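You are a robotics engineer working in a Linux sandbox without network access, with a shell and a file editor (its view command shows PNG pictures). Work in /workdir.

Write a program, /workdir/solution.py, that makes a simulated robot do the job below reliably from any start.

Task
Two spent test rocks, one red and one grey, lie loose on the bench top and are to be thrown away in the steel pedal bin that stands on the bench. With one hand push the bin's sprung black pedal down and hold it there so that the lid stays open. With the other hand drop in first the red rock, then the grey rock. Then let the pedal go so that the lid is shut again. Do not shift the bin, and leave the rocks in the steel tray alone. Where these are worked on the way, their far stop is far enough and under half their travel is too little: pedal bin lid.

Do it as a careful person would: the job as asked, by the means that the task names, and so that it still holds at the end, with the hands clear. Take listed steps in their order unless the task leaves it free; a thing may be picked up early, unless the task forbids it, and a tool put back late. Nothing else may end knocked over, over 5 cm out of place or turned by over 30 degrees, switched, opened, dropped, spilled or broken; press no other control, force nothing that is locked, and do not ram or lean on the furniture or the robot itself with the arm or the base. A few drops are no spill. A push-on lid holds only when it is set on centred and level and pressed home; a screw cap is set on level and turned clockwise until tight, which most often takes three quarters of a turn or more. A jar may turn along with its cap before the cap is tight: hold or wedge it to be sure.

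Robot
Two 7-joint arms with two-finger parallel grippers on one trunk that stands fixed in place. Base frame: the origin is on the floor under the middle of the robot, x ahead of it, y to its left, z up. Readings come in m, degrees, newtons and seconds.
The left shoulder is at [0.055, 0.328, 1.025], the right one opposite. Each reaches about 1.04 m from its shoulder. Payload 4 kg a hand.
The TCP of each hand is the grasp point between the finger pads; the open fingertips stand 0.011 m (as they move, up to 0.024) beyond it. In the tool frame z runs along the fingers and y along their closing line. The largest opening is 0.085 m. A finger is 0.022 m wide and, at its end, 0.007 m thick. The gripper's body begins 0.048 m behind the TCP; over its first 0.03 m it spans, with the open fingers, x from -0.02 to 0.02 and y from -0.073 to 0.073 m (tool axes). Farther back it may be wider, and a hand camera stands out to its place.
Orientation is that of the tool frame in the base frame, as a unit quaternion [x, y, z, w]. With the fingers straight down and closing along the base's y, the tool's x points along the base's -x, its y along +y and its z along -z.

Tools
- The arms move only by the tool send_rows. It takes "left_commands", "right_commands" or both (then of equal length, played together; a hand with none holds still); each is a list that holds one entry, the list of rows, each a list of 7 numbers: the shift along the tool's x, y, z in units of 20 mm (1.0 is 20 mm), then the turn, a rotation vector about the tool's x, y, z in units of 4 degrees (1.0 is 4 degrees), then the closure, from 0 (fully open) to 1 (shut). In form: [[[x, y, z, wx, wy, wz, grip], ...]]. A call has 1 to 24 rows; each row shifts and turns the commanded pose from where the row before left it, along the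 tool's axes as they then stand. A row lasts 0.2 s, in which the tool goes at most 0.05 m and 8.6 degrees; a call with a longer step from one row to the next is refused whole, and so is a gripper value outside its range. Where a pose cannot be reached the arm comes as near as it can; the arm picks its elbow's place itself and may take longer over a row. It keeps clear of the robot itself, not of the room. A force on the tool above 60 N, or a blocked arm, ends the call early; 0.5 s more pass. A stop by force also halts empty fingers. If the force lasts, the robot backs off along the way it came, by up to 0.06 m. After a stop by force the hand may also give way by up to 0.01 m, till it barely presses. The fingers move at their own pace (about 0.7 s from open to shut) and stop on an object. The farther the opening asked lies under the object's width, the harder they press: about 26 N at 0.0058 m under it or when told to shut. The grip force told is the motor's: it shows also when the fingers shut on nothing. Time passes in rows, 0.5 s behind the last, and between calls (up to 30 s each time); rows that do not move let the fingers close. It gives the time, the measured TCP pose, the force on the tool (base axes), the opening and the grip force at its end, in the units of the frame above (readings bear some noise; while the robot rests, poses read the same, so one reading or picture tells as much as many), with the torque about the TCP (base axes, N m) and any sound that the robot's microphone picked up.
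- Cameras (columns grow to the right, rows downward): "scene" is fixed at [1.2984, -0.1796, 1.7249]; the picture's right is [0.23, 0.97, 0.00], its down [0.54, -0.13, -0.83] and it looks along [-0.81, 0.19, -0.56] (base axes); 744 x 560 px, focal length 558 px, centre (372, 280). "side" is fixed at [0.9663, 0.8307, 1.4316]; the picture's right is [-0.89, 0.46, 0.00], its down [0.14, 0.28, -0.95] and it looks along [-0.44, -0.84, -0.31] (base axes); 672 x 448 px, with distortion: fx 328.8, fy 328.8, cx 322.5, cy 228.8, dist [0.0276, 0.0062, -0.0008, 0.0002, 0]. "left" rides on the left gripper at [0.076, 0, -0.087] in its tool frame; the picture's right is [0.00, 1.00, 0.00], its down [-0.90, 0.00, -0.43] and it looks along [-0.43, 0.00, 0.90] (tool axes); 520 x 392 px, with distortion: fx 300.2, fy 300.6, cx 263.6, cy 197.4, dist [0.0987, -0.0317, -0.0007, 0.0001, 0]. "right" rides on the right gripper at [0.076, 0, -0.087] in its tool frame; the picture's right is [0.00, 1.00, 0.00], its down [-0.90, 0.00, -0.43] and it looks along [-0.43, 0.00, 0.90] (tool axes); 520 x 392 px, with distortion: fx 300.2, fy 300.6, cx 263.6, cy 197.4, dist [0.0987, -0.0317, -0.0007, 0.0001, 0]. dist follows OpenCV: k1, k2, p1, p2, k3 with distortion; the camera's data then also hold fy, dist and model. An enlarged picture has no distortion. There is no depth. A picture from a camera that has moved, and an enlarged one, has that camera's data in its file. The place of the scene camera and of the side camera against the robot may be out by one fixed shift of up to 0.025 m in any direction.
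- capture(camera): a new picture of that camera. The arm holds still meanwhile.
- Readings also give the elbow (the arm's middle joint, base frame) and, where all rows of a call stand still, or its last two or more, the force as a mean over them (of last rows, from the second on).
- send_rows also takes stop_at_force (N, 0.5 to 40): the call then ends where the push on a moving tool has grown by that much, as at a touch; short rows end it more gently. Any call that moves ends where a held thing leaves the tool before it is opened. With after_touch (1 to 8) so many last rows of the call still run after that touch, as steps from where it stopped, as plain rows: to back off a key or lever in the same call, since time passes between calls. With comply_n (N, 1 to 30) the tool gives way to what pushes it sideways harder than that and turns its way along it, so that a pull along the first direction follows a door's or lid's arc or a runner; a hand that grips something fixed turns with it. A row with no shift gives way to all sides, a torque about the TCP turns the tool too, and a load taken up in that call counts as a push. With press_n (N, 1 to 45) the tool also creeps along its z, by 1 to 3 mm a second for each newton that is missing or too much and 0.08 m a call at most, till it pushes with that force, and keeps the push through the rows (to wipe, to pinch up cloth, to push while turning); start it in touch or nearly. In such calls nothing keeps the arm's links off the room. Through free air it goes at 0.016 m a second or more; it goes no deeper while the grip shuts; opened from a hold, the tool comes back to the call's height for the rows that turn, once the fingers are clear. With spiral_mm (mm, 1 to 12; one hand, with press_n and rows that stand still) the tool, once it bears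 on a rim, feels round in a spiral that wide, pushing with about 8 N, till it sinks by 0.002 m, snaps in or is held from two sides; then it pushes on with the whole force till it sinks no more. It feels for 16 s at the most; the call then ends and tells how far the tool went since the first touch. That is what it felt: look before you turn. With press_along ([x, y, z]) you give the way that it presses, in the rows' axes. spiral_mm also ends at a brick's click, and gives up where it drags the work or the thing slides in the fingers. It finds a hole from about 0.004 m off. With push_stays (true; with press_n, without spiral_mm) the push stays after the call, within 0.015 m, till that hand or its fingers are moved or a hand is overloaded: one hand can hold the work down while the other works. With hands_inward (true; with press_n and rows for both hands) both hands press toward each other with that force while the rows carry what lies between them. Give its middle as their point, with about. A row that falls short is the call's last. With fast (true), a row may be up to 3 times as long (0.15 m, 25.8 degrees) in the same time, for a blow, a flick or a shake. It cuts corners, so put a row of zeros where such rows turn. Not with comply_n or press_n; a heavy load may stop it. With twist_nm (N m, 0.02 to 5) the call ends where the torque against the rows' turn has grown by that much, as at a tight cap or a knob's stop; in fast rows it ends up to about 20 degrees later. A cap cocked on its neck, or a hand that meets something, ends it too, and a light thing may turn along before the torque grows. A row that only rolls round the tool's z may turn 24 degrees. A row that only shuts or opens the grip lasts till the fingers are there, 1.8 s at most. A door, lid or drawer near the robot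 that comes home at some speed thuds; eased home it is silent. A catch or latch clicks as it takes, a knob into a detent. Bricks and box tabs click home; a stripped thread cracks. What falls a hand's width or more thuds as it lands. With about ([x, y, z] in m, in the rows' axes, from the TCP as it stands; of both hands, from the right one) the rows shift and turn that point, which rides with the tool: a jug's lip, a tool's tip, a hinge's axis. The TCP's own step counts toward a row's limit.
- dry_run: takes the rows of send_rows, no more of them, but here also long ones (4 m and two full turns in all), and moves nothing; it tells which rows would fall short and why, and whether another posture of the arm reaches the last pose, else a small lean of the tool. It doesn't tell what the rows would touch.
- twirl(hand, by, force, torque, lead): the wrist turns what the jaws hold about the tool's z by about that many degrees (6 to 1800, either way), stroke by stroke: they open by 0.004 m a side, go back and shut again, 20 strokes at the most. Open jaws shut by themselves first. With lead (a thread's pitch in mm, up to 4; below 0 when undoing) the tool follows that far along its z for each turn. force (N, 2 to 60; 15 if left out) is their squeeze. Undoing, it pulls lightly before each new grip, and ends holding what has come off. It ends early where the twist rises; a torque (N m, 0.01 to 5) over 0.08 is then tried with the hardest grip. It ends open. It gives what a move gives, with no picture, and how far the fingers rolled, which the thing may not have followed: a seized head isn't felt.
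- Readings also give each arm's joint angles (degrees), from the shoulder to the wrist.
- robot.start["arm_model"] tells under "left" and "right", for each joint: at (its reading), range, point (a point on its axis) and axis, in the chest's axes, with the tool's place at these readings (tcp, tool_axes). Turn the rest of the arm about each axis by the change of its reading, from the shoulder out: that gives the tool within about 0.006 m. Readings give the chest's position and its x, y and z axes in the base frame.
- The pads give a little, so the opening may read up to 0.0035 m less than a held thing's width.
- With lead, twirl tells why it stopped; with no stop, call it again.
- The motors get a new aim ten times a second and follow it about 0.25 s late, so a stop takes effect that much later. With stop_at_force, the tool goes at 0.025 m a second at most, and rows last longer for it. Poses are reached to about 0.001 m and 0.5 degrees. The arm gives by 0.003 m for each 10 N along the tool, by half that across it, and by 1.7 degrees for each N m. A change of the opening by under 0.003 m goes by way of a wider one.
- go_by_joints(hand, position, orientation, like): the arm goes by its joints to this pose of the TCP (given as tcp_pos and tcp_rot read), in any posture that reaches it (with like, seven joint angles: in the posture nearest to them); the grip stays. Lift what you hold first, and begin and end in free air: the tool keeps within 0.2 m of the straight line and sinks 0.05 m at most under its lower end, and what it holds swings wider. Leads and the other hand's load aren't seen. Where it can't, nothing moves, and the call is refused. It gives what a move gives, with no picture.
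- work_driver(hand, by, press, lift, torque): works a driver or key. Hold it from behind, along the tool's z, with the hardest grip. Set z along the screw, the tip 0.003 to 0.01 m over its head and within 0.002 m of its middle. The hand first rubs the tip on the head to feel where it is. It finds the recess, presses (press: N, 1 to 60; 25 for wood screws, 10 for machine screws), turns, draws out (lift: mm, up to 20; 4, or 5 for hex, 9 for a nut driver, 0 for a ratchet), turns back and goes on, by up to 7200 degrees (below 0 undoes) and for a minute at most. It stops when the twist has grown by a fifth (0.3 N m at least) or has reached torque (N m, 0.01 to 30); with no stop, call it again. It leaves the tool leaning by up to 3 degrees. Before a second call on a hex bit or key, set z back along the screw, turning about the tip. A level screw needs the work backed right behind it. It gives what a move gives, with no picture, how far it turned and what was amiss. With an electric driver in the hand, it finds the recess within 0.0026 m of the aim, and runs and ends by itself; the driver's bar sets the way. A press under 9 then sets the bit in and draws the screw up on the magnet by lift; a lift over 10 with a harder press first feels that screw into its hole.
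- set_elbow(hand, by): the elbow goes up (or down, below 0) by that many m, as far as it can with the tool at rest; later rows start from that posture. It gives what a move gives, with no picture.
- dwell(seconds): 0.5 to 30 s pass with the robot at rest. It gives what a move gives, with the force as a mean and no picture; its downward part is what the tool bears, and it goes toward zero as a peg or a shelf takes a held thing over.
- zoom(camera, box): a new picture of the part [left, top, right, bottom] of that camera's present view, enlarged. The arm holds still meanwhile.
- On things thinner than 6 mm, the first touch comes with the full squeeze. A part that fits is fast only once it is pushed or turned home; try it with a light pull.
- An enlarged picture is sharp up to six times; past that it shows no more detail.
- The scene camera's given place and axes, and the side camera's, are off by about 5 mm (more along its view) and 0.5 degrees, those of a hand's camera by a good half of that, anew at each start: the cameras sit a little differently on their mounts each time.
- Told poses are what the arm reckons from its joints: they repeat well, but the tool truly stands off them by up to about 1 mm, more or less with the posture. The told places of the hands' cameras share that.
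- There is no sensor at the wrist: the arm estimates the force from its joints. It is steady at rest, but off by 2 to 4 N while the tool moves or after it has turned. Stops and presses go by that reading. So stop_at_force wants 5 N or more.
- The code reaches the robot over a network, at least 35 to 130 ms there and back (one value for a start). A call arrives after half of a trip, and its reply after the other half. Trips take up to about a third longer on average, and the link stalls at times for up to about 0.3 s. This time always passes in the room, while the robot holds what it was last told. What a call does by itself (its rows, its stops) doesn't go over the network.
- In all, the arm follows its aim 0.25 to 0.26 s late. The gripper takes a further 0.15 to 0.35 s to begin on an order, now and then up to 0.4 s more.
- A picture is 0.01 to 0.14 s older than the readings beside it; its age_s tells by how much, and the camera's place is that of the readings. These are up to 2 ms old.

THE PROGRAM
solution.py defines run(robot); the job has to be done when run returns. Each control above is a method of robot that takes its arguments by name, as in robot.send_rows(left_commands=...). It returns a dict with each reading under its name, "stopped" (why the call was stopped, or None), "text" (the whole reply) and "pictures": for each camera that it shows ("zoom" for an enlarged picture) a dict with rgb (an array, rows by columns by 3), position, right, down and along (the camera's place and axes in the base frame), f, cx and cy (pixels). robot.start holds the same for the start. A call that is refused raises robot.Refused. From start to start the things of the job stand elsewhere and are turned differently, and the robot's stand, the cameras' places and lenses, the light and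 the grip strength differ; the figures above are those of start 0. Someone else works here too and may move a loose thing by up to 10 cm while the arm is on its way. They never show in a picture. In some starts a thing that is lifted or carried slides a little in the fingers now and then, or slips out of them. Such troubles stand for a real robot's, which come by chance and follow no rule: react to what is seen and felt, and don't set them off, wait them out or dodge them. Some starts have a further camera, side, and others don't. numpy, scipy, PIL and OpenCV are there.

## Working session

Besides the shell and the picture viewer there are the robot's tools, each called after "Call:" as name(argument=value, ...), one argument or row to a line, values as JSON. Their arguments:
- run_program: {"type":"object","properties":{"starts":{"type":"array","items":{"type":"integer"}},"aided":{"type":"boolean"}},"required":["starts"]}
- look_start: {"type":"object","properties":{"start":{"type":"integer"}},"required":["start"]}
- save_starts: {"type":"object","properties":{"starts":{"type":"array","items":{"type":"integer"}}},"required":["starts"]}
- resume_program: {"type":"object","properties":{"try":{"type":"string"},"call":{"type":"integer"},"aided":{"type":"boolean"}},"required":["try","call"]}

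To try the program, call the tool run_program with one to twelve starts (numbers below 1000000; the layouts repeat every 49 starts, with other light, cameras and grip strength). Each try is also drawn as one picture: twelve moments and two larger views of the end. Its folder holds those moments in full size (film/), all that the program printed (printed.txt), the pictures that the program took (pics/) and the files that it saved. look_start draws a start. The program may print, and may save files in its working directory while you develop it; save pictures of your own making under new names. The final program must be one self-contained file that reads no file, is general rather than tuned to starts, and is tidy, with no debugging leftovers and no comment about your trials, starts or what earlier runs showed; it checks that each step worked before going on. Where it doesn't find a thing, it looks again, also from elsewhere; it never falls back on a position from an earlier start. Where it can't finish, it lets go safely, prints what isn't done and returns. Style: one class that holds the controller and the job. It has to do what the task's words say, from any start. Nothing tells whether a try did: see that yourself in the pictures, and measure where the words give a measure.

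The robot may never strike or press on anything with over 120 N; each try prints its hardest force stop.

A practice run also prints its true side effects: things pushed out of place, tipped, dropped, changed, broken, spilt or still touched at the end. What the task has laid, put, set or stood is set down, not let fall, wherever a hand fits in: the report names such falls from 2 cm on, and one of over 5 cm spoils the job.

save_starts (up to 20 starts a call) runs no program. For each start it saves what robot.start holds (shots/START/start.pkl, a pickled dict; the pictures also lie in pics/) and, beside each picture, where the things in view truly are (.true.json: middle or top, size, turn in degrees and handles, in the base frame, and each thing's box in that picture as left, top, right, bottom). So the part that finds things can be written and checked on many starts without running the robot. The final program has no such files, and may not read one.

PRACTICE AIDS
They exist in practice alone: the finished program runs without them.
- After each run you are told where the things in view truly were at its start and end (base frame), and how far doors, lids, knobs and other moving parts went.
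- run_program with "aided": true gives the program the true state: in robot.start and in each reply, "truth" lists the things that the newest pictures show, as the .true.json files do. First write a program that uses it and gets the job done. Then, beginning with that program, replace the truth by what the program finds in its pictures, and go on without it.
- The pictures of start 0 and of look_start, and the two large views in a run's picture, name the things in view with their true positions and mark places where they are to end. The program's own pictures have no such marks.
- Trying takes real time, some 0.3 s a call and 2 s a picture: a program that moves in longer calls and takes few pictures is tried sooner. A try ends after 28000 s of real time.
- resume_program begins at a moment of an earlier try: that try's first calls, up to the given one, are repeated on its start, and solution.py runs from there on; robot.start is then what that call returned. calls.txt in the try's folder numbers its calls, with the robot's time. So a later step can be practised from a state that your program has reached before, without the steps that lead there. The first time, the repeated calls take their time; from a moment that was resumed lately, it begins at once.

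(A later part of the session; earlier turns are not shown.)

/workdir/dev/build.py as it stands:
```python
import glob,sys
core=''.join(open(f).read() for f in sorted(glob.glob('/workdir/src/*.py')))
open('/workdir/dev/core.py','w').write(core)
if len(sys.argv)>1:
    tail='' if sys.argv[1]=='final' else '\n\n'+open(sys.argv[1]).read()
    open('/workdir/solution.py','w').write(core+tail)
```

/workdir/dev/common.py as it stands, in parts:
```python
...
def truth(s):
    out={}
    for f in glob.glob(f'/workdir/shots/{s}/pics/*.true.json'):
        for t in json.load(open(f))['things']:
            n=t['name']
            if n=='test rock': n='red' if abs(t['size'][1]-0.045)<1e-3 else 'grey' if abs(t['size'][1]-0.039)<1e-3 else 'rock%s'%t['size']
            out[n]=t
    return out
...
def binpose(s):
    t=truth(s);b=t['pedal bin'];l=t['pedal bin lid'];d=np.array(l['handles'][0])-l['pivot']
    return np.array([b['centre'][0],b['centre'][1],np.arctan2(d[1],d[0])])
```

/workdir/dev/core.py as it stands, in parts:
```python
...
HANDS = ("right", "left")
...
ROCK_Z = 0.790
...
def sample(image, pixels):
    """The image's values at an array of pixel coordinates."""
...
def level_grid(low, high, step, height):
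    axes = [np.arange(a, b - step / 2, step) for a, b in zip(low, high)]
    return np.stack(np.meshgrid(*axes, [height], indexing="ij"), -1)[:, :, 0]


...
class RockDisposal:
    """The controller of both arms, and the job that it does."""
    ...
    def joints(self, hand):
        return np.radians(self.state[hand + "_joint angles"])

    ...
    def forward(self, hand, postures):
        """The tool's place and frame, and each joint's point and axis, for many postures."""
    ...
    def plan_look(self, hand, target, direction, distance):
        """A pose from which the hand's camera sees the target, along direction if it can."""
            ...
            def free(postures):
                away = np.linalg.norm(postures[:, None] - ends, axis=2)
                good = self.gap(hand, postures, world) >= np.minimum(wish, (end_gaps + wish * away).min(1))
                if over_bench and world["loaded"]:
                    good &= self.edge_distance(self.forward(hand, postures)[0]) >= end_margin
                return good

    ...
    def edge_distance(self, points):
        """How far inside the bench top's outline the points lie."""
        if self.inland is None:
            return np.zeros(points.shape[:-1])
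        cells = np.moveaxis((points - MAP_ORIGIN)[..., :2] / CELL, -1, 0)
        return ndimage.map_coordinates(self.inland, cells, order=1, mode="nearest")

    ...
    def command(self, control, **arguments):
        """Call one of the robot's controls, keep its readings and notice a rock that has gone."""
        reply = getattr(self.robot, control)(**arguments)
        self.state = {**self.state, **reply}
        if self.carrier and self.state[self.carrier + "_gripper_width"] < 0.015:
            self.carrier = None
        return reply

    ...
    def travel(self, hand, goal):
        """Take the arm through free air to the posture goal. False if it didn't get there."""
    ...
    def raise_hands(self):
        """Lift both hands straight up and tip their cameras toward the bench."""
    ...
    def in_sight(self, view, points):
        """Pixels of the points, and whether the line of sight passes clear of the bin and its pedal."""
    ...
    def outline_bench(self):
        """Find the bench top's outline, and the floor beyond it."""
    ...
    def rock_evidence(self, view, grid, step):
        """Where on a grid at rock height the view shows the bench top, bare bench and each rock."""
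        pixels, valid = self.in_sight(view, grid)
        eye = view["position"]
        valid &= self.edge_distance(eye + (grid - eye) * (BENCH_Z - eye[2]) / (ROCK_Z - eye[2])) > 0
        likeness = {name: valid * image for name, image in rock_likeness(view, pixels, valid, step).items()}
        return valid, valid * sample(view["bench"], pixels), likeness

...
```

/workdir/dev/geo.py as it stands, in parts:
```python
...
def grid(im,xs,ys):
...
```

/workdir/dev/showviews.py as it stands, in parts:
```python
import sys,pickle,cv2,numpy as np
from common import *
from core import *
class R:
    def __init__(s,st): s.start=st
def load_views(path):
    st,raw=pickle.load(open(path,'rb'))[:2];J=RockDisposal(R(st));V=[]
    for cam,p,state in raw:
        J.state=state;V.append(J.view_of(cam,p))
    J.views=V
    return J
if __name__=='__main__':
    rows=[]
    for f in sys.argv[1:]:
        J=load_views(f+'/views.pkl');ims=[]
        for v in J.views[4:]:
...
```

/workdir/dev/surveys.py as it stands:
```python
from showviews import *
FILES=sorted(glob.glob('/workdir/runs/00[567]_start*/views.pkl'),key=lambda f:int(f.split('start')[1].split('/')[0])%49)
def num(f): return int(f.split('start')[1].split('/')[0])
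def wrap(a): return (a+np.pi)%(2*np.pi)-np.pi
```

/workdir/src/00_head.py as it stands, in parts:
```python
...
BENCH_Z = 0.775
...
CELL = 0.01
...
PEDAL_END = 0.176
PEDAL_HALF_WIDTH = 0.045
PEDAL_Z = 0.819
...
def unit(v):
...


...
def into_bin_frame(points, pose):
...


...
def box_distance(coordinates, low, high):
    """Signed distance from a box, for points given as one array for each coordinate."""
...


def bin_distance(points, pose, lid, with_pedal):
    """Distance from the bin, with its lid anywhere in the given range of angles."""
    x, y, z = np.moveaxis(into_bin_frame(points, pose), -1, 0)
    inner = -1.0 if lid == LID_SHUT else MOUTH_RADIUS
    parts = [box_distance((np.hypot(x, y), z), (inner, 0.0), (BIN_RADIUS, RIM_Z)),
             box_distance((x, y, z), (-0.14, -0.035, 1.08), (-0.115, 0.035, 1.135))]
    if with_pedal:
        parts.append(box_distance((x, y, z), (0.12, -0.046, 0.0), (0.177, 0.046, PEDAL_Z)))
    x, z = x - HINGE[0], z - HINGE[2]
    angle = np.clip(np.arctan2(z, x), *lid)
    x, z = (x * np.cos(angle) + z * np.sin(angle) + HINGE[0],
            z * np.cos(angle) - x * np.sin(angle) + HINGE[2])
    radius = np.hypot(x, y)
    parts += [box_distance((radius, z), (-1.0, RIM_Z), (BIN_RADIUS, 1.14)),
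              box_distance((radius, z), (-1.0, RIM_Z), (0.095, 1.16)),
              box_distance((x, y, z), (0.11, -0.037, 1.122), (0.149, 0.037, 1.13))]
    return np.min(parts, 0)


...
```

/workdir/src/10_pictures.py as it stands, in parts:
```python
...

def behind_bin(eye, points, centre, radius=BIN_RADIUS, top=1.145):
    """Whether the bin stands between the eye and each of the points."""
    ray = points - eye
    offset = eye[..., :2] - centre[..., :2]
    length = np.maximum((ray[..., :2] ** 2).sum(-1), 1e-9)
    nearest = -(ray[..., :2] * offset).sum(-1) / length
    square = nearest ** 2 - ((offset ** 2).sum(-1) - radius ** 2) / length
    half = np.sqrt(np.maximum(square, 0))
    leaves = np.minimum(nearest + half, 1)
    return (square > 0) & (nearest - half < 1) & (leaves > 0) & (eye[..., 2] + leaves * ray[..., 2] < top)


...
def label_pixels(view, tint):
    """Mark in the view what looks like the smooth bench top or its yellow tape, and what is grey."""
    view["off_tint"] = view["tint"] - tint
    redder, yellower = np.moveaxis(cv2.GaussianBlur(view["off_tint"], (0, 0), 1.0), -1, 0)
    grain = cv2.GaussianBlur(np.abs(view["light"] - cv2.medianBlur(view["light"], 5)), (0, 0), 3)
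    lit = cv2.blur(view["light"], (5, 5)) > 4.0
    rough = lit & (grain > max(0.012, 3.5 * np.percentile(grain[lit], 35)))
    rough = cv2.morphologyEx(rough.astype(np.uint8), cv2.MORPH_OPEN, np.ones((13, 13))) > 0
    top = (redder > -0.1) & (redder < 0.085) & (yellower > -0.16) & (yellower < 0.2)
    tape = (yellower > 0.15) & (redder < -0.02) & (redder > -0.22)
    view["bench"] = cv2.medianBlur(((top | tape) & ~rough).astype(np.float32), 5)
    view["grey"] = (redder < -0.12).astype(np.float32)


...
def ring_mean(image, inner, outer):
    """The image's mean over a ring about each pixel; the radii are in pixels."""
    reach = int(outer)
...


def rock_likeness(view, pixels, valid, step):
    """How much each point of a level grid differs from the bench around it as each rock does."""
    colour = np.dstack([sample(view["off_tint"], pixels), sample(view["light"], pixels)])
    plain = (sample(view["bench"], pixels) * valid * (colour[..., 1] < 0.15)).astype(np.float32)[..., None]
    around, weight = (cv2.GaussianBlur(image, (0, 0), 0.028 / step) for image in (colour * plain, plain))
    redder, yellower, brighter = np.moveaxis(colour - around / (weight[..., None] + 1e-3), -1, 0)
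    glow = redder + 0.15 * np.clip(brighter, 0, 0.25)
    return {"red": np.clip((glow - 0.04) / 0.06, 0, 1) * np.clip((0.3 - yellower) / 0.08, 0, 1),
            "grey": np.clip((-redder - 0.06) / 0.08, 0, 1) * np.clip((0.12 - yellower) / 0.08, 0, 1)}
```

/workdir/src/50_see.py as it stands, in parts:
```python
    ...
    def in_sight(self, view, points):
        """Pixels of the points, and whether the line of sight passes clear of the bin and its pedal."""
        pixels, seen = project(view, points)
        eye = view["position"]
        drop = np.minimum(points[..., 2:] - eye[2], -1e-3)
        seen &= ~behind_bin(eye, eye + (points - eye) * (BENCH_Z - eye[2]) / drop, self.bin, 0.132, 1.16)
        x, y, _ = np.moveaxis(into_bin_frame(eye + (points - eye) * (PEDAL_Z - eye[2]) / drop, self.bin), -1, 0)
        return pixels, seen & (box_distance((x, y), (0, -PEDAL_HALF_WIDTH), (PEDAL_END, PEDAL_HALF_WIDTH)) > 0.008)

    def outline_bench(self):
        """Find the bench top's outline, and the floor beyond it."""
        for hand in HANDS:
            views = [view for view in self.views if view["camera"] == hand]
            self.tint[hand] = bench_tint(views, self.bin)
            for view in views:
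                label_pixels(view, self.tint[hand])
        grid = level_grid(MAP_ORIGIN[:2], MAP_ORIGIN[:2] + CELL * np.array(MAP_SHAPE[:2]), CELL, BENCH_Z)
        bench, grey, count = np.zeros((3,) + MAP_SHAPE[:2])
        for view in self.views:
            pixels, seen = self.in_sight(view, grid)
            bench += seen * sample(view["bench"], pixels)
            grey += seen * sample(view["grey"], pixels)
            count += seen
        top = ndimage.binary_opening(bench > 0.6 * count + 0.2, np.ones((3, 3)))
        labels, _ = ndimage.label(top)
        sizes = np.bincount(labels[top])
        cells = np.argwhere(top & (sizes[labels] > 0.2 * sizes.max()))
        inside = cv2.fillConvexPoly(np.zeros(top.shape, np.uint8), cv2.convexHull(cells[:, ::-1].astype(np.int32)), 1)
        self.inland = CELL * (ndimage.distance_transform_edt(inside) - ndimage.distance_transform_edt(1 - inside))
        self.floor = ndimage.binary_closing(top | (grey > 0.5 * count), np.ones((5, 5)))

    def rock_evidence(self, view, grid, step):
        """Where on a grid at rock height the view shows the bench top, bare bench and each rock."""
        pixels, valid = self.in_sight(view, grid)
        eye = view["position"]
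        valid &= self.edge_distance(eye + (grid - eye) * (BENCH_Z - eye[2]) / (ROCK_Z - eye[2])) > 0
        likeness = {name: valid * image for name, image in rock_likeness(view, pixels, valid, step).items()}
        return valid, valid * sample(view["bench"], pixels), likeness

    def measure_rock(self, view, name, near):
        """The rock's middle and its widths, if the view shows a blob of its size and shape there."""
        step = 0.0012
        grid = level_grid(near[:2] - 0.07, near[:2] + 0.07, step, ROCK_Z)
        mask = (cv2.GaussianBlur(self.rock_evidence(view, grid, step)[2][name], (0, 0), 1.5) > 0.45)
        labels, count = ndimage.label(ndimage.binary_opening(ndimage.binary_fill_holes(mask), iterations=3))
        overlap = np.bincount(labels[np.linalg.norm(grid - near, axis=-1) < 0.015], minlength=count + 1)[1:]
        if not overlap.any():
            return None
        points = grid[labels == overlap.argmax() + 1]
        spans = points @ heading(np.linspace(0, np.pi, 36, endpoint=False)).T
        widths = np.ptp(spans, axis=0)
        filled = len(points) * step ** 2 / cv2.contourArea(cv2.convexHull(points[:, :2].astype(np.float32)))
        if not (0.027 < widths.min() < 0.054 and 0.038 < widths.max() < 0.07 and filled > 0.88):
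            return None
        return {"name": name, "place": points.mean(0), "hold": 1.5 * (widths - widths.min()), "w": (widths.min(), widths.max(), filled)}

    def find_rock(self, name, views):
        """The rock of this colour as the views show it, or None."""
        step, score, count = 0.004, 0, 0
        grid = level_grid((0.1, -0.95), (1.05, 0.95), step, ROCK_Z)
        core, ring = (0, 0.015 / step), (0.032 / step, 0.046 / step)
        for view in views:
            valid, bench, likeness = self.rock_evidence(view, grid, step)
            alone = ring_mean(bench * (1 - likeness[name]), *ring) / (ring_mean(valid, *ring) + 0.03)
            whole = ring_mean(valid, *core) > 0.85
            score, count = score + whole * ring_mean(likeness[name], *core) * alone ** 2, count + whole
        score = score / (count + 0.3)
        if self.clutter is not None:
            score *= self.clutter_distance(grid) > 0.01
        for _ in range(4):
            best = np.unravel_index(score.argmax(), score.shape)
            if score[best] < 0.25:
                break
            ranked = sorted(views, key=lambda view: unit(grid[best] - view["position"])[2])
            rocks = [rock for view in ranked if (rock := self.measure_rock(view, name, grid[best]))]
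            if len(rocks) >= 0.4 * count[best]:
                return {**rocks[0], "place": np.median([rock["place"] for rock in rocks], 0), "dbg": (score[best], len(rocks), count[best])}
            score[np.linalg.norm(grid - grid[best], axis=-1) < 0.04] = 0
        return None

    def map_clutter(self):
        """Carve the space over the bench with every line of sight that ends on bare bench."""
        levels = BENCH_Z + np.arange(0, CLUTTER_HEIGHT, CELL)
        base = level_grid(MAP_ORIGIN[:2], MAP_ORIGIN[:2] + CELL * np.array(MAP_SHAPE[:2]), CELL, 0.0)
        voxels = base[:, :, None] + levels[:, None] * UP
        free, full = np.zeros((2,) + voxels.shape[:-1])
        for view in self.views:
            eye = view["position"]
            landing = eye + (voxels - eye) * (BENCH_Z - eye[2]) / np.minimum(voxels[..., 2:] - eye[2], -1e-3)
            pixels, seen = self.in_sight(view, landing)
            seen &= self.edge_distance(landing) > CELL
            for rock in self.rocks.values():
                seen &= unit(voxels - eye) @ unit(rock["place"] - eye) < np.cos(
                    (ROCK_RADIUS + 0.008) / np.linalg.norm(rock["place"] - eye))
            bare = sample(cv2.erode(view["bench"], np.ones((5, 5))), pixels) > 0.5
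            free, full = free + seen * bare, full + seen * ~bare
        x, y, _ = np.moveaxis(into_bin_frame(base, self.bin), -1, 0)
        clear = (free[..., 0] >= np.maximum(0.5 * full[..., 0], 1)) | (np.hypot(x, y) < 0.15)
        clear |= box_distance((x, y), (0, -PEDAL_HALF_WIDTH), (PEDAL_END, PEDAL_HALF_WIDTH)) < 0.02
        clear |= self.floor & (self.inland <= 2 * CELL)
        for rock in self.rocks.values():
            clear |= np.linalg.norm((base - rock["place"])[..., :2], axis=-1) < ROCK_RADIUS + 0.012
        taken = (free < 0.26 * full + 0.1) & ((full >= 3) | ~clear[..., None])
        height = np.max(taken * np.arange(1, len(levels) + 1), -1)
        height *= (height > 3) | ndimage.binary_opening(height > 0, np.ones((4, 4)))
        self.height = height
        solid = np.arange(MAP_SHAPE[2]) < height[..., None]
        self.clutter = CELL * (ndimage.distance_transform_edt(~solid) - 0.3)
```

View /workdir/dev/a.png

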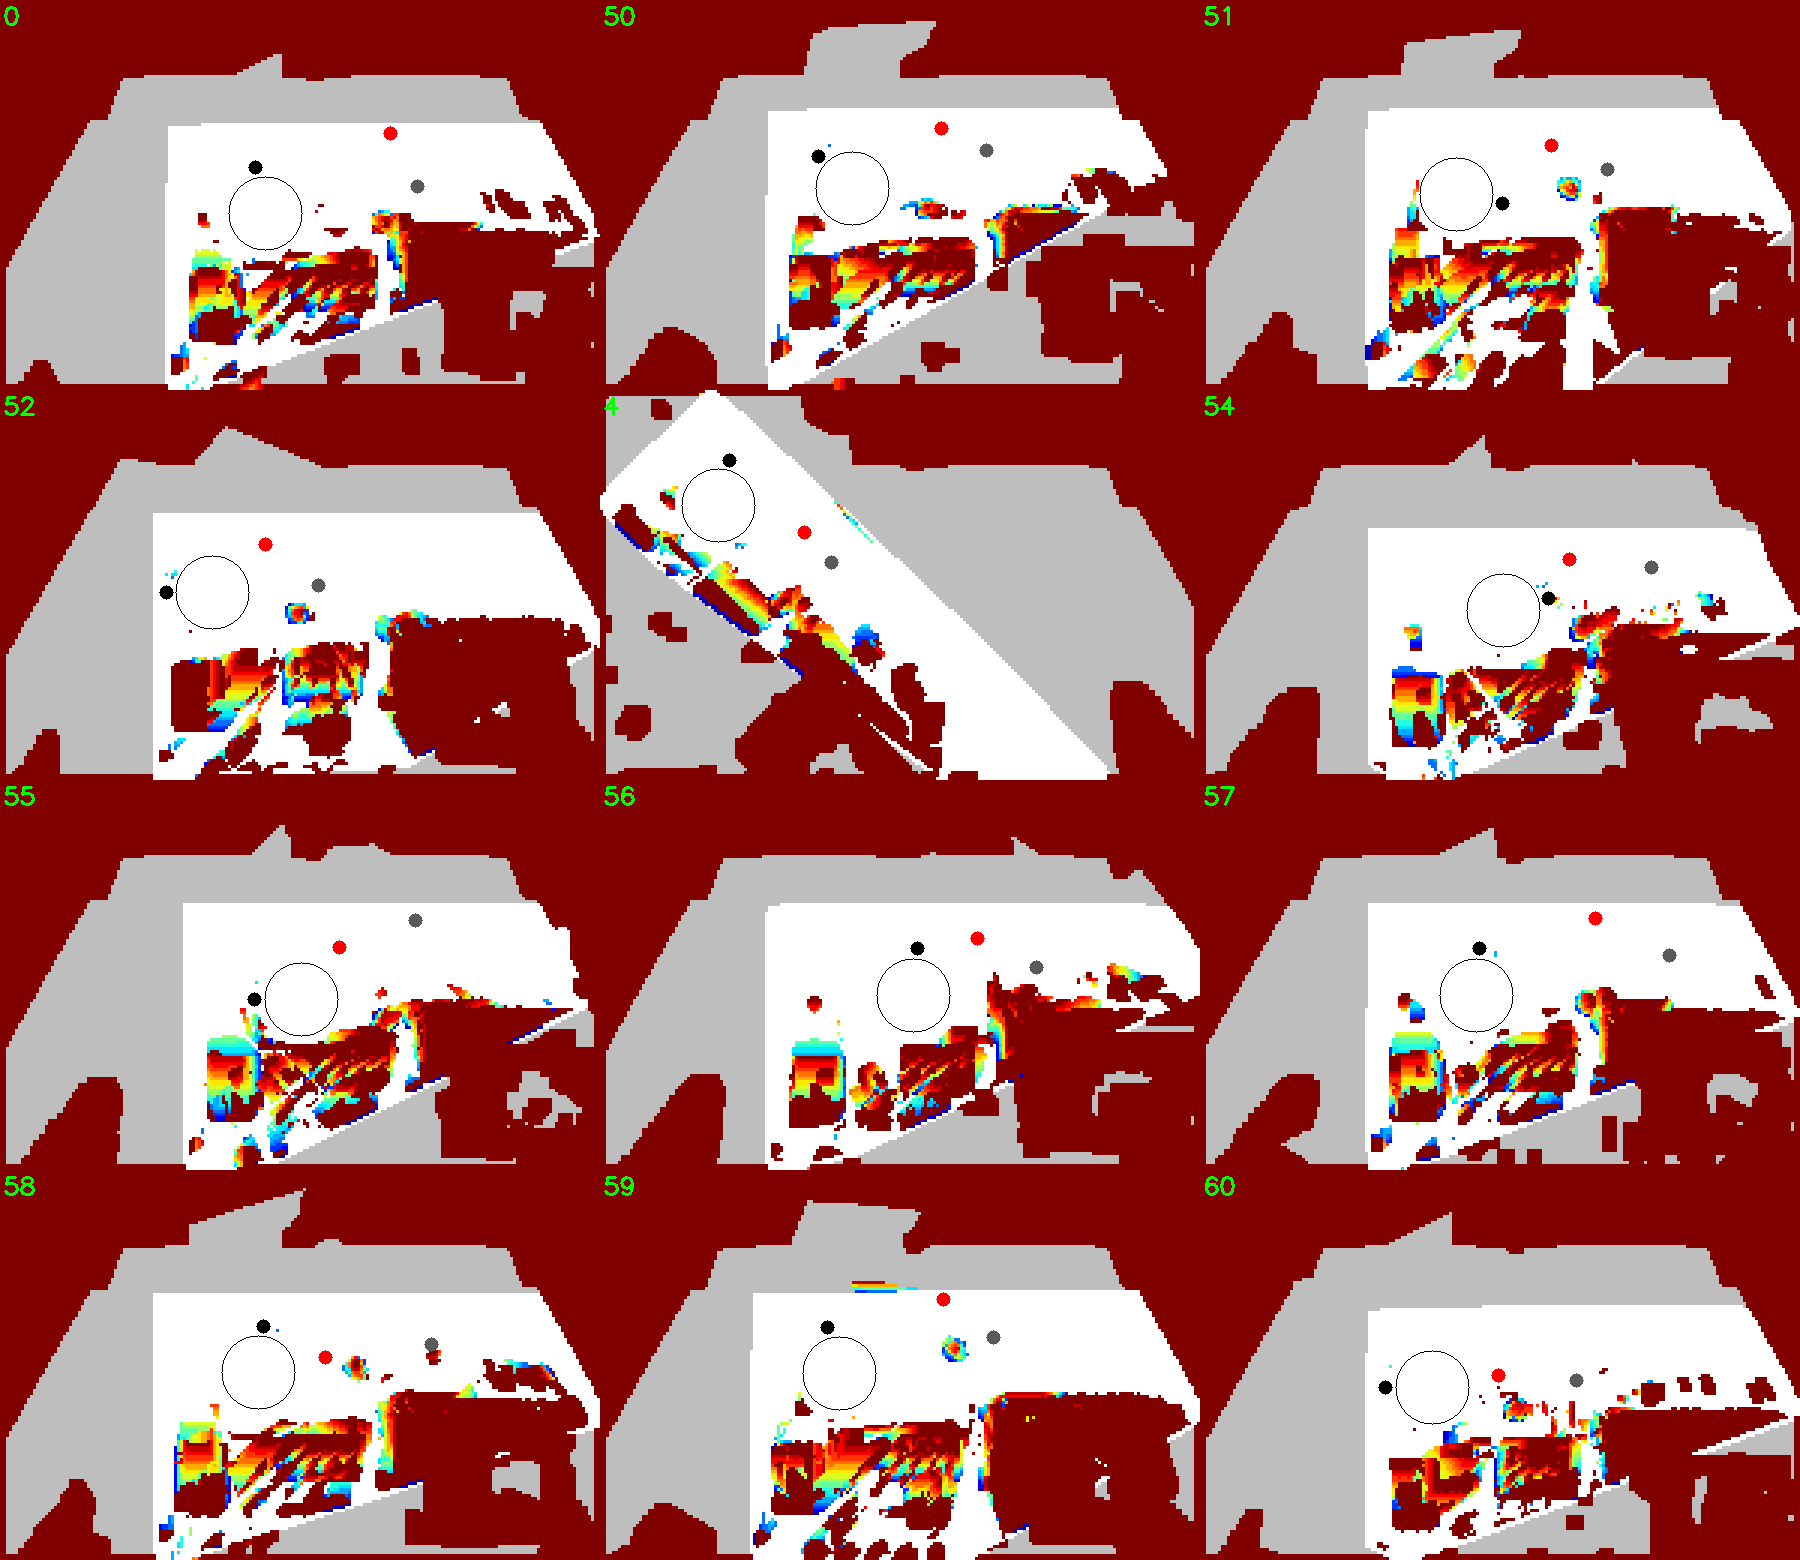

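```bash
cd /workdir/dev && export OMP_NUM_THREADS=1 OPENBLAS_NUM_THREADS=1; cat > fp.py <<'E'
from surveys import *
rows=[]
for n,c in ((75,(.88,-.75)),(61,(.75,.42)),(4,(.6,-.82)),(55,(.87,-.18)),(72,(.818,.314))):
    if n==72: c=truth(23)['grey']['centre'][:2]
    f=[f for f in FILES if num(f)==n][0];J=load_views(f);J.bin=binpose(n%49);J.views=[v for v in J.views if v['camera'] in HANDS];J.outline_bench();c=np.array(c);ims=[]
    g=level_grid(c[:2]-.12,c[:2]+.12,.0016,ROCK_Z)
    for v in J.views:
        px,ok=J.in_sight(v,g)
        if ok[65:85,65:85].mean()<.6: continue
        im=sample(v['rgb'][:,:,::-1].copy(),px);val,b,l=J.rock_evidence(v,g,.0016)
        ims.append(np.hstack([im,(np.dstack([l['grey'],b*.5,l['red']])*255).astype(np.uint8)]))
    ims+=[ims[0]*0]*7;rows.append(np.hstack(ims[:6]))
cv2.imwrite('a.png',np.vstack(rows))
E
python3 fp.py; python3 -c "
import cv2,numpy as np
a=[cv2.imread(f'/workdir/shots/{s}/pics/'+[f for f in sorted(__import__('os').listdir(f'/workdir/shots/{s}/pics')) if f.endswith('scene.png')][0]) for s in (3,26)]
cv2.imwrite('b.png',np.hstack([cv2.resize(x,(800,600)) for x in a]))"
```

```text
(no output)
```

View /workdir/dev/a.png

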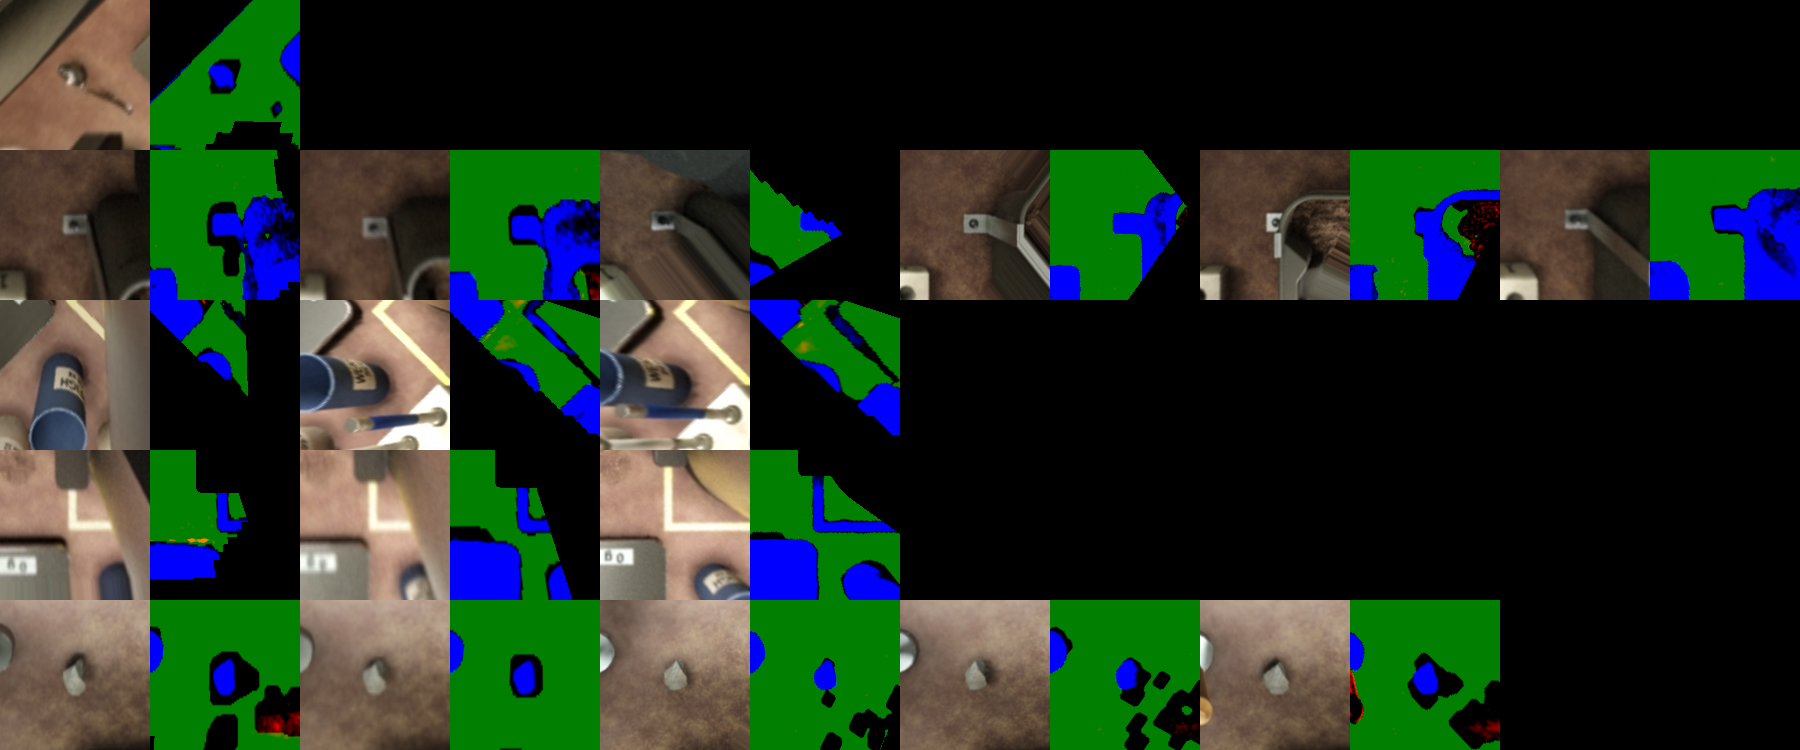

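View /workdir/dev/b.png

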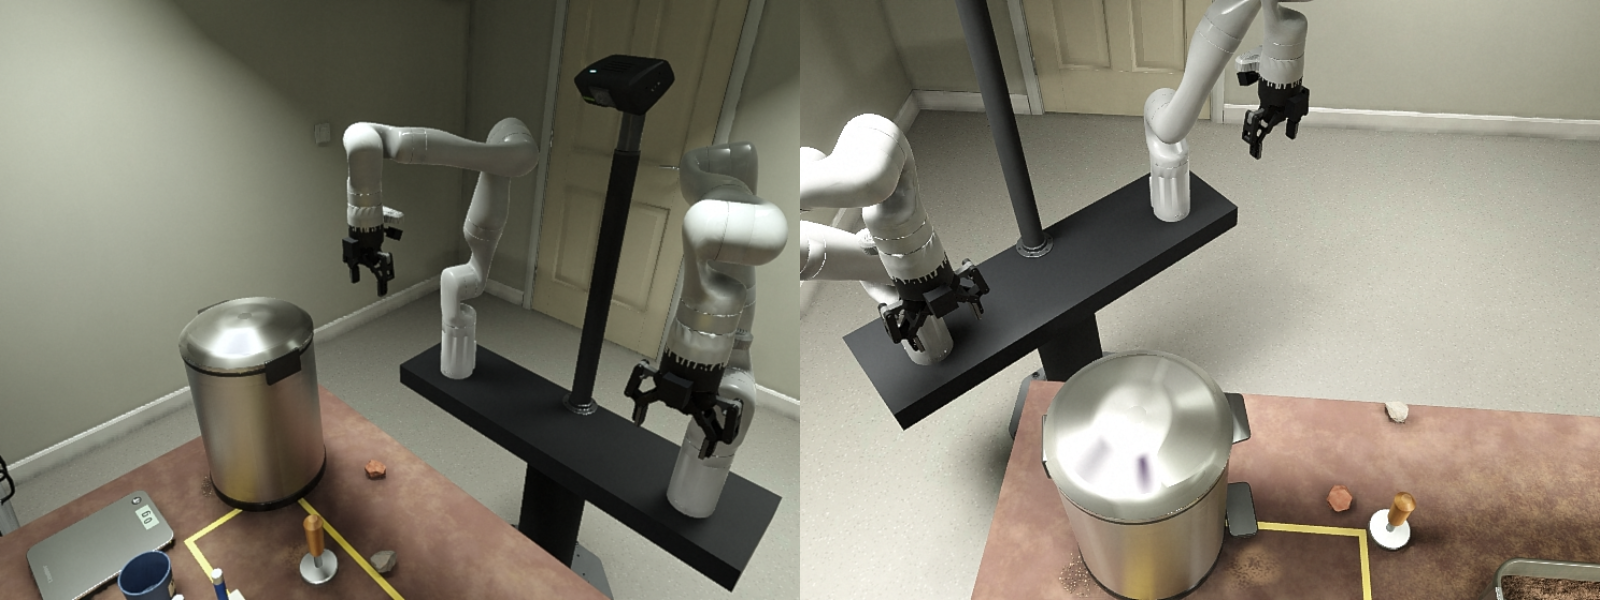

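```bash
cd /workdir && python3 - <<'E'
p='src/10_pictures.py';s=open(p).read()
a=s.index('    grain = cv2.Gau');b=s.index('    top = (redder')
s=s[:a]+'''    grain = cv2.GaussianBlur(np.abs(view["light"] - cv2.medianBlur(view["light"], 5)), (0, 0), 3)
    rough = (grain > 0.024) & (cv2.blur(view["light"], (5, 5)) > 4.0)
    rough = cv2.morphologyEx(rough.astype(np.uint8), cv2.MORPH_OPEN, np.ones((17, 17))) > 0
'''+s[b:]
s=s.replace('''    glow = redder + 0.15 * np.clip(brighter, 0, 0.25)
    return {"red": np.clip((glow - 0.04) / 0.06, 0, 1) * np.clip((0.3 - yellower) / 0.08, 0, 1),
            "grey": np.clip((-redder - 0.06) / 0.08, 0, 1) * np.clip((0.12 - yellower) / 0.08, 0, 1)}
''','''    glow = redder + 0.15 * np.clip(brighter, 0, 0.25)
    heart = ndimage.distance_transform_edt(bench < 0.5) > 0.031 / step
    small = ndimage.distance_transform_edt(~heart) > 0.031 / step if heart.any() else True
    return {"red": valid * np.clip((glow - 0.04) / 0.06, 0, 1) * np.clip((0.3 - yellower) / 0.08, 0, 1),
            "grey": valid * small * np.clip((-redder - 0.06) / 0.08, 0, 1) * np.clip((0.12 - yellower) / 0.08, 0, 1)}
''').replace('''    plain = (sample(view["bench"], pixels) * valid *''','''    bench = sample(view["bench"], pixels)
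    plain = (bench * valid *''')
open(p,'w').write(s)
p='src/50_see.py';s=open(p).read()
a=s.index('        labels, _ = ndimage.label(top)');b=s.index('    def measure_rock')
s=s[:a]+'''        labels, _ = ndimage.label(top)
        sizes = np.bincount(labels[top])
        cells = grid[top & (sizes[labels] > 0.2 * sizes.max()), :2].astype(np.float32)
        corners = cv2.approxPolyDP(cv2.convexHull(cells), 1.2 * CELL, True)[:, 0]
        sides = np.roll(corners, -1, 0) - corners
        inward = unit(sides[:, ::-1] * [-1, 1])
        front = (np.linalg.norm(sides, axis=1) * ((corners * inward).sum(1) > 0)).argmax()
        depth, along = (grid[..., :2] - corners[front]) @ inward[front], grid[..., :2] @ unit(sides[front])
        ends = corners @ unit(sides[front])
        self.inland = np.min([depth, along - ends.min(), ends.max() - along], 0) + CELL / 2
        self.floor = (depth < CELL) | (self.inland < 2 * CELL) & ndimage.binary_closing(
            top | (grey > 0.5 * count), np.ones((5, 5)))

'''+s[b:]
s=s.replace('''        mask = (cv2.GaussianBlur(self.rock_evidence(view, grid, step)[2][name], (0, 0), 1.5) > 0.45)
''','''        likeness = rock_likeness(view, *self.in_sight(view, grid), step)[name]
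        mask = cv2.GaussianBlur(likeness, (0, 0), 1.5) > 0.45
''')
s=s.replace('''            valid, bench, likeness = self.rock_evidence(view, grid, step)
            alone = ring_mean(bench * (1 - likeness[name]), *ring) / (ring_mean(valid, *ring) + 0.03)
            whole = ring_mean(valid, *core) > 0.85
            score, count = score + whole * ring_mean(likeness[name], *core) * alone ** 2, count + whole
        score = score / (count + 0.3)
''','''            pixels, valid = self.in_sight(view, grid)
            likeness = rock_likeness(view, pixels, valid, step)[name]
            whole = ring_mean(valid, *core) > 0.85
            valid &= self.edge_distance(landing(view["position"], grid, BENCH_Z)) > 0
            bare = valid * sample(view["bench"], pixels) * (1 - likeness)
            alone = ring_mean(bare, *ring) / (ring_mean(valid, *ring) + 0.03)
            score, count = score + whole * ring_mean(likeness, *core) * alone ** 2, count + whole
        reach = np.min([np.linalg.norm(grid - self.chain[hand]["point"][1], axis=-1) for hand in HANDS], 0)
        score *= (reach < 0.94) * (self.edge_distance(grid) > -CELL) / (count + 0.7)
''')
s=s.replace('''        drop = np.minimum(points[..., 2:] - eye[2], -1e-3)
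        seen &= ~behind_bin(eye, eye + (points - eye) * (BENCH_Z - eye[2]) / drop, self.bin, 0.132, 1.16)
        x, y, _ = np.moveaxis(into_bin_frame(eye + (points - eye) * (PEDAL_Z - eye[2]) / drop, self.bin), -1, 0)
        return pixels, seen & (box_distance((x, y), (0, -PEDAL_HALF_WIDTH), (PEDAL_END, PEDAL_HALF_WIDTH)) > 0.008)
''','''        seen &= ~behind_bin(eye, landing(eye, points, BENCH_Z), self.bin, 0.132, 1.16)
        return pixels, seen & (pedal_distance(landing(eye, points, PEDAL_Z - 0.005), self.bin) > 0.01)
''')
s=s.replace('''            landing = eye + (voxels - eye) * (BENCH_Z - eye[2]) / np.minimum(voxels[..., 2:] - eye[2], -1e-3)
            pixels, seen = self.in_sight(view, landing)
            seen &= self.edge_distance(landing) > CELL
''','''            ends = landing(eye, voxels, BENCH_Z)
            pixels, seen = self.in_sight(view, ends)
            seen &= self.edge_distance(ends) > 2 * CELL
''')
a=s.index('        x, y, _ = np.moveaxis(into_bin_frame(base');b=s.index('        for rock in self.rocks.values():\n            clear')
s=s[:a]+'''        clear = (free[..., 0] >= np.maximum(0.5 * full[..., 0], 1)) | self.floor
        clear |= np.linalg.norm(base[..., :2] - self.bin[:2], axis=-1) < 0.15
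        clear |= pedal_distance(base, self.bin) < 0.025
'''+s[b:]
s=s.replace('''        taken = (free < 0.26 * full + 0.1) & ((full >= 3) | ~clear[..., None])
''','''        overhang = ndimage.binary_dilation(ndimage.binary_opening(~clear, np.ones((3, 3))), iterations=4)
        taken = (free < 0.26 * full + 0.1) & ((full >= 3) & overhang[..., None] | ~clear[..., None])
''')
open(p,'w').write(s)
p='src/10_pictures.py';s=open(p).read()
s=s.replace('''def behind_bin(''','''def landing(eye, points, height):
    """Where the lines of sight from the eye through the points come down to this height."""
    return eye + (points - eye) * (height - eye[2]) / np.minimum(points[..., 2:] - eye[2], -1e-3)


def behind_bin(''')
open(p,'w').write(s)
p='src/00_head.py';s=open(p).read()
s=s.replace('''def bin_distance(''','''def pedal_distance(points, pose):
    """Distance from the pedal's outline as seen from above."""
    x, y, _ = np.moveaxis(into_bin_frame(points, pose), -1, 0)
    return box_distance((x, y), (0.0, -PEDAL_HALF_WIDTH), (PEDAL_END, PEDAL_HALF_WIDTH))


def bin_distance(''')
open(p,'w').write(s)
E
python3 dev/build.py && cd dev && export OMP_NUM_THREADS=1 OPENBLAS_NUM_THREADS=1; (python3 mapt.py 0 50 51 52 4 54 55 56 57 58 59 60 61 62 65 > f1.txt; python3 -c "1") & (sleep 15; python3 mapt.py 63 68 70 72 73 74 75 78 79 83 35 86 > f2.txt); wait; cat f1.txt f2.txt | cut -c1-130
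```

```text
0 1.2 1.2 red err  3 w [0.043 0.049 1.034] [0.74 3.   3.  ] | grey err  2 w [0.034 0.048 1.038] [0.79 4.   4.  ]
1 1.2 1.2 red err  4 w [0.031 0.047 0.994] [0.8 5.  5. ] | grey err  5 w [0.039 0.046 1.022] [0.78 5.   4.  ]
2 1.1 1.1 red err  3 w [0.042 0.047 1.023] [0.82 5.   5.  ] | grey err  2 w [0.033 0.049 1.04 ] [0.79 4.   4.  ]
3 1.1 1.1 red err  2 w [0.042 0.048 1.031] [0.82 5.   5.  ] | grey err  3 w [0.037 0.045 1.044] [0.82 7.   7.  ]
4 1.1 1.2 red err  2 w [0.042 0.049 1.028] [0.83 6.   6.  ] | grey err  2 w [0.035 0.049 1.029] [0.81 5.   6.  ]
5 1.2 1.2 red err  3 w [0.036 0.047 0.969] [0.81 6.   5.  ] | grey err  2 w [0.037 0.048 1.025] [0.78 4.   4.  ]
6 1.2 1.3 red err  3 w [0.04  0.048 1.022] [0.82 7.   7.  ] | grey err  1 w [0.036 0.047 1.029] [0.73 4.   4.  ]
7 1.3 1.3 red err  2 w [0.033 0.045 0.928] [0.8 5.  4. ] | grey err  3 w [0.034 0.046 1.036] [0.83 6.   6.  ]
8 1.3 1.3 red err  2 w [0.044 0.048 1.02 ] [0.78 4.   4.  ] | grey err  1 w [0.033 0.048 1.033] [0.74 3.   3.  ]
9 1.4 1.3 red err  5 w [0.042 0.05  1.018] [0.76 6.   7.  ] | grey err  3 w [0.033 0.046 1.029] [0.76 3.   3.  ]
10 1.3 1.2 red err  7 w [0.043 0.055 1.014] [0.71 3.   3.  ] | grey err  8 w [0.037 0.048 1.03 ] [0.74 3.   3.  ]
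11 1.2 1.2 red err  1 w [0.044 0.049 1.022] [0.81 7.   7.  ] | grey err  5 w [0.037 0.047 1.021] [0.79 6.   6.  ]
12 1.2 1.2 red err  2 w [0.044 0.048 1.024] [0.81 6.   5.  ] | grey err  7 w [0.037 0.049 1.031] [0.75 4.   4.  ]
13 1.2 1.2 red err  5 w [0.043 0.047 1.031] [0.73 3.   3.  ] | grey err 11 w [0.037 0.048 1.031] [0.77 5.   5.  ]
16 1.3 1.4 red err  5 w [0.043 0.049 1.018] [0.83 8.   8.  ] | grey err  1 w [0.038 0.047 1.03 ] [0.81 5.   5.  ]
14 1.2 1.3 red err  3 w [0.043 0.049 1.025] [0.84 6.   6.  ] | grey err  2 w [0.038 0.047 1.03 ] [0.81 6.   6.  ]
19 1.2 1.3 red err  6 w [0.042 0.048 1.024] [0.74 3.   3.  ] | grey err  1 w [0.036 0.048 1.018] [0.77 4.   4.  ]
21 1.2 1.4 red err  6 w [0.044 0.05  1.019] [0.8 4.  4. ] | grey err  2 w [0.033 0.047 1.03 ] [0.79 5.   5.  ]
23 1.2 1.3 red err  2 w [0.044 0.048 1.015] [0.73 7.   7.  ] | grey err  4 w [0.036 0.048 1.031] [0.82 6.   5.  ]
24 1.3 1.3 red err  4 w [0.033 0.044 0.947] [0.52 2.   4.  ] | grey err  3 w [0.036 0.049 1.01 ] [0.84 6.   6.  ]
25 1.3 1.2 red err  6 w [0.043 0.049 0.989] [0.69 5.   6.  ] | grey err  2 w [0.033 0.048 1.029] [0.75 3.   3.  ]
26 1.2 1.3 red err  3 w [0.043 0.049 1.024] [0.72 5.   5.  ] | grey err  1 w [0.036 0.048 1.028] [0.64 6.   6.  ]
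29 1.2 1.3 red err  2 w [0.043 0.049 1.025] [0.76 5.   4.  ] | grey err  2 w [0.036 0.049 1.024] [0.71 6.   5.  ]
30 1.3 1.3 red err  4 w [0.043 0.051 1.025] [0.78 4.   4.  ] | grey err  2 w [0.034 0.048 1.029] [0.79 4.   4.  ]
34 1.2 1.3 red err  5 w [0.041 0.048 1.026] [0.83 7.   6.  ] | grey err  3 w [0.036 0.046 1.015] [0.77 5.   4.  ]
35 1.3 1.3 red err  2 w [0.043 0.05  1.031] [0.84 8.   7.  ] | grey err  3 w [0.031 0.041 1.009] [0.79 5.   4.  ]
37 1.3 1.3 red err  3 w [0.04  0.049 1.027] [0.78 6.   6.  ] | grey err  2 w [0.037 0.047 1.024] [0.82 5.   5.  ]
```

View /workdir/dev/a.png

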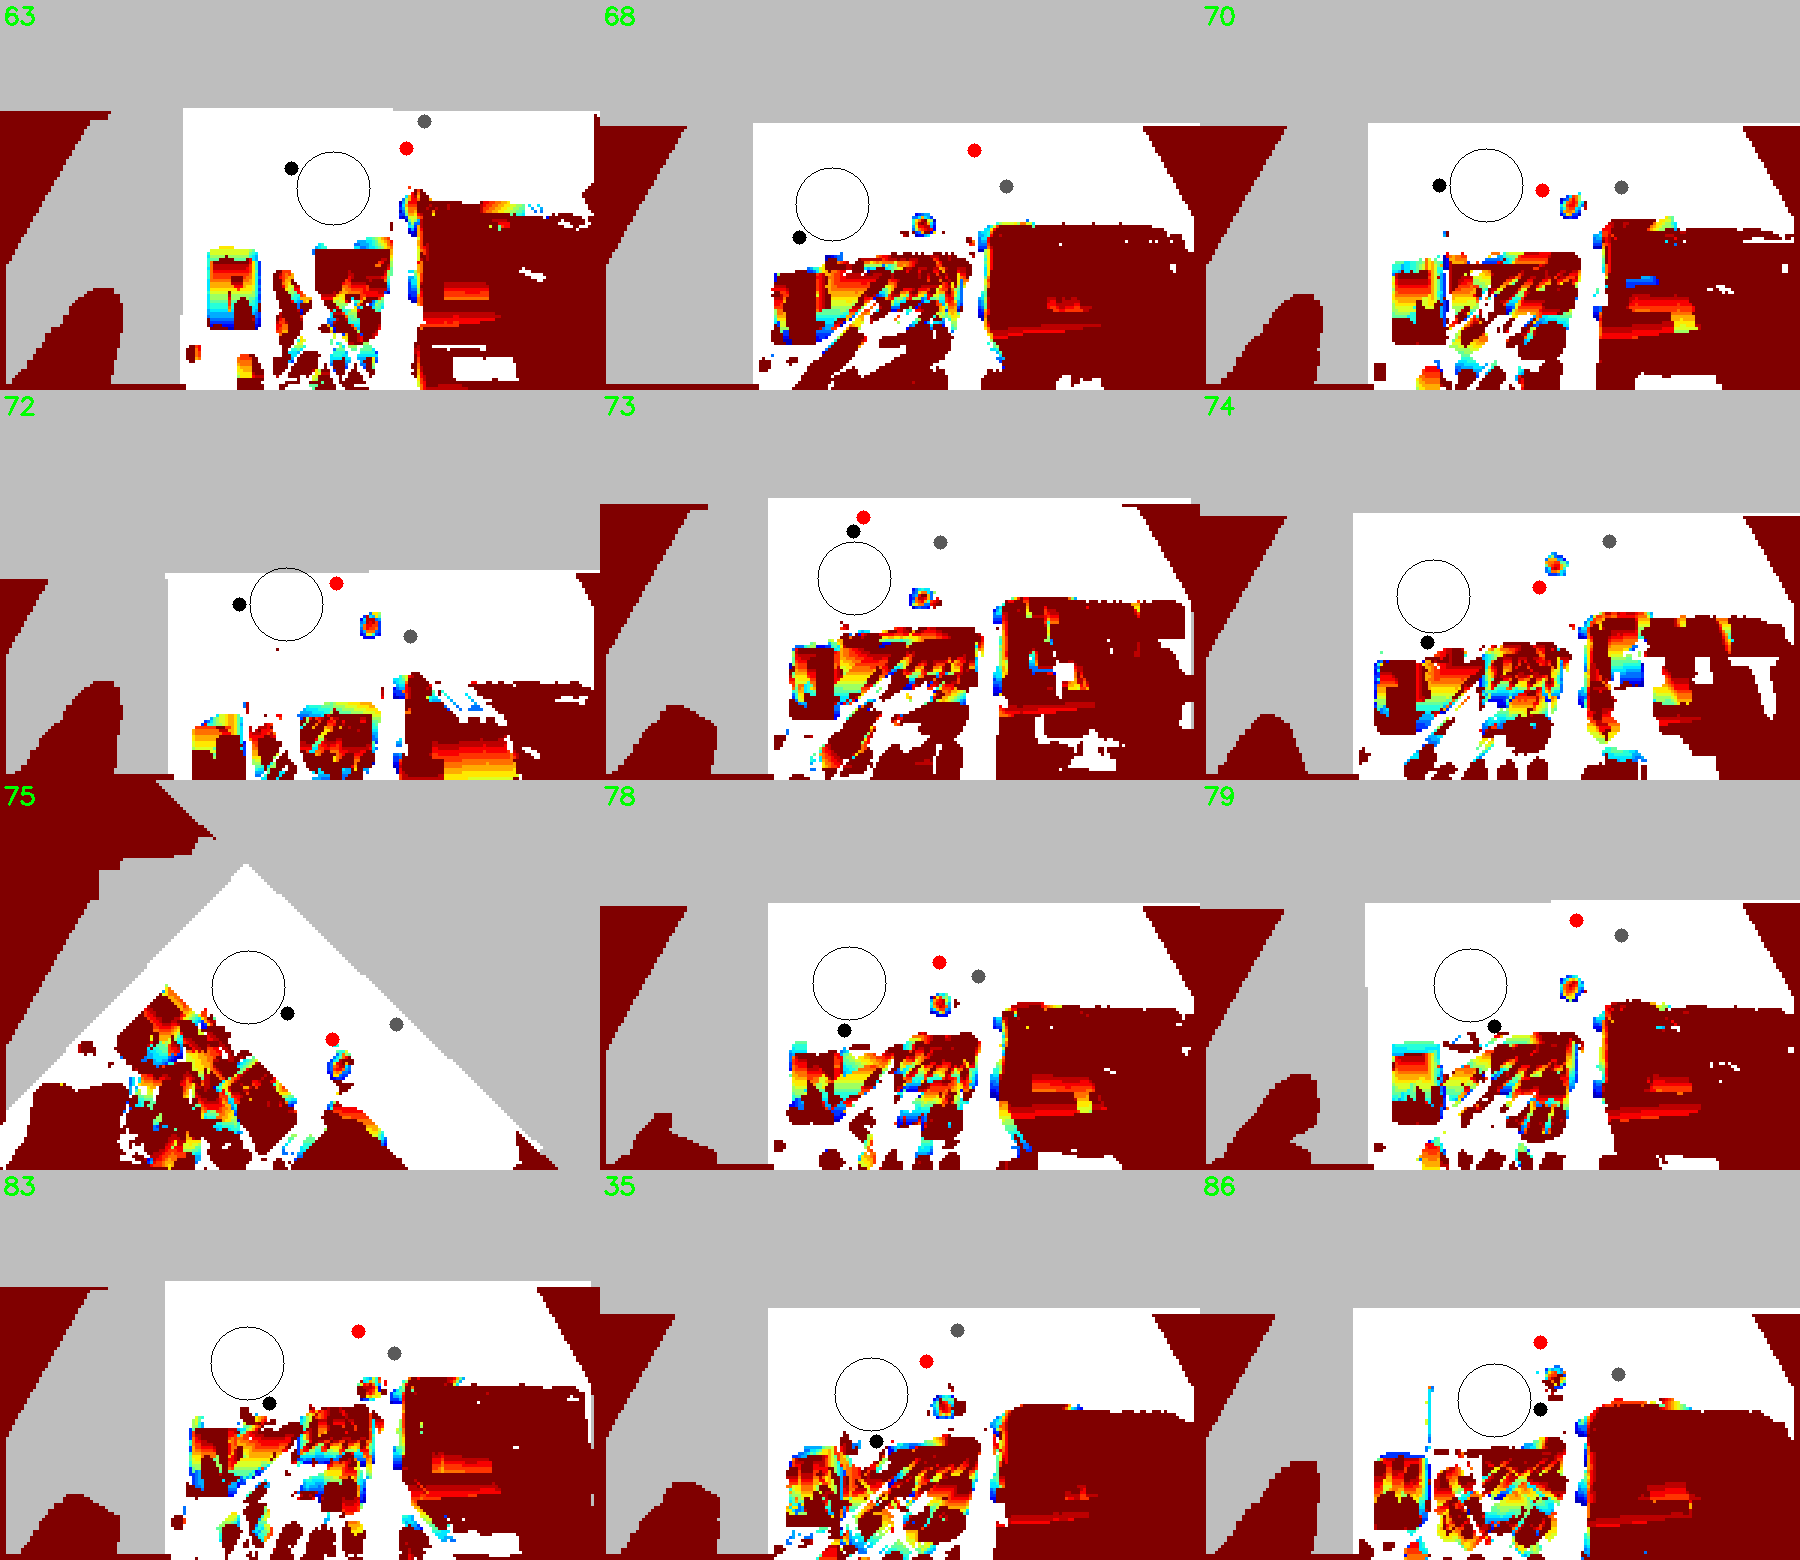

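```bash
cd /workdir && cat > dev/tail_like.py <<'E'
def run(robot):
    J=RockDisposal(robot);J.bin=np.array([.7,-.17,np.pi]);np.set_printoptions(precision=1,suppress=True,linewidth=200)
    J.raise_hands();h='left'
    def go(q,like):
        p,f,_,_=J.forward(h,q[None])
        J.command("go_by_joints",hand=h,position=p[0].tolist(),orientation=Rotation.from_matrix(f[0]).as_quat().tolist(),like=np.degrees(like).tolist())
        return J.joints(h)-q
    for tg,d in (((.7,.2),(.2,-.3,-1)),((.6,.3),(0,-.7,-1)),((.6,.35),(.4,.4,-1)),((.8,.1),(.6,-.2,-1)),((.5,.1),(0,0,-1))):
        q=J.plan_look(h,np.r_[tg,BENCH_Z],np.array(d,float),.5)['postures'][0]
        J.travel(h,q);e=J.joints(h)-q;print('q',np.degrees(q),'\n miss',np.degrees(e))
        if np.abs(e).max()>.025:
            for k in (1,2,4):
                print('  k',k,np.degrees(go(q,q-k*e)))
E
python3 dev/build.py dev/tail_like.py
```

```text
(no output)
```

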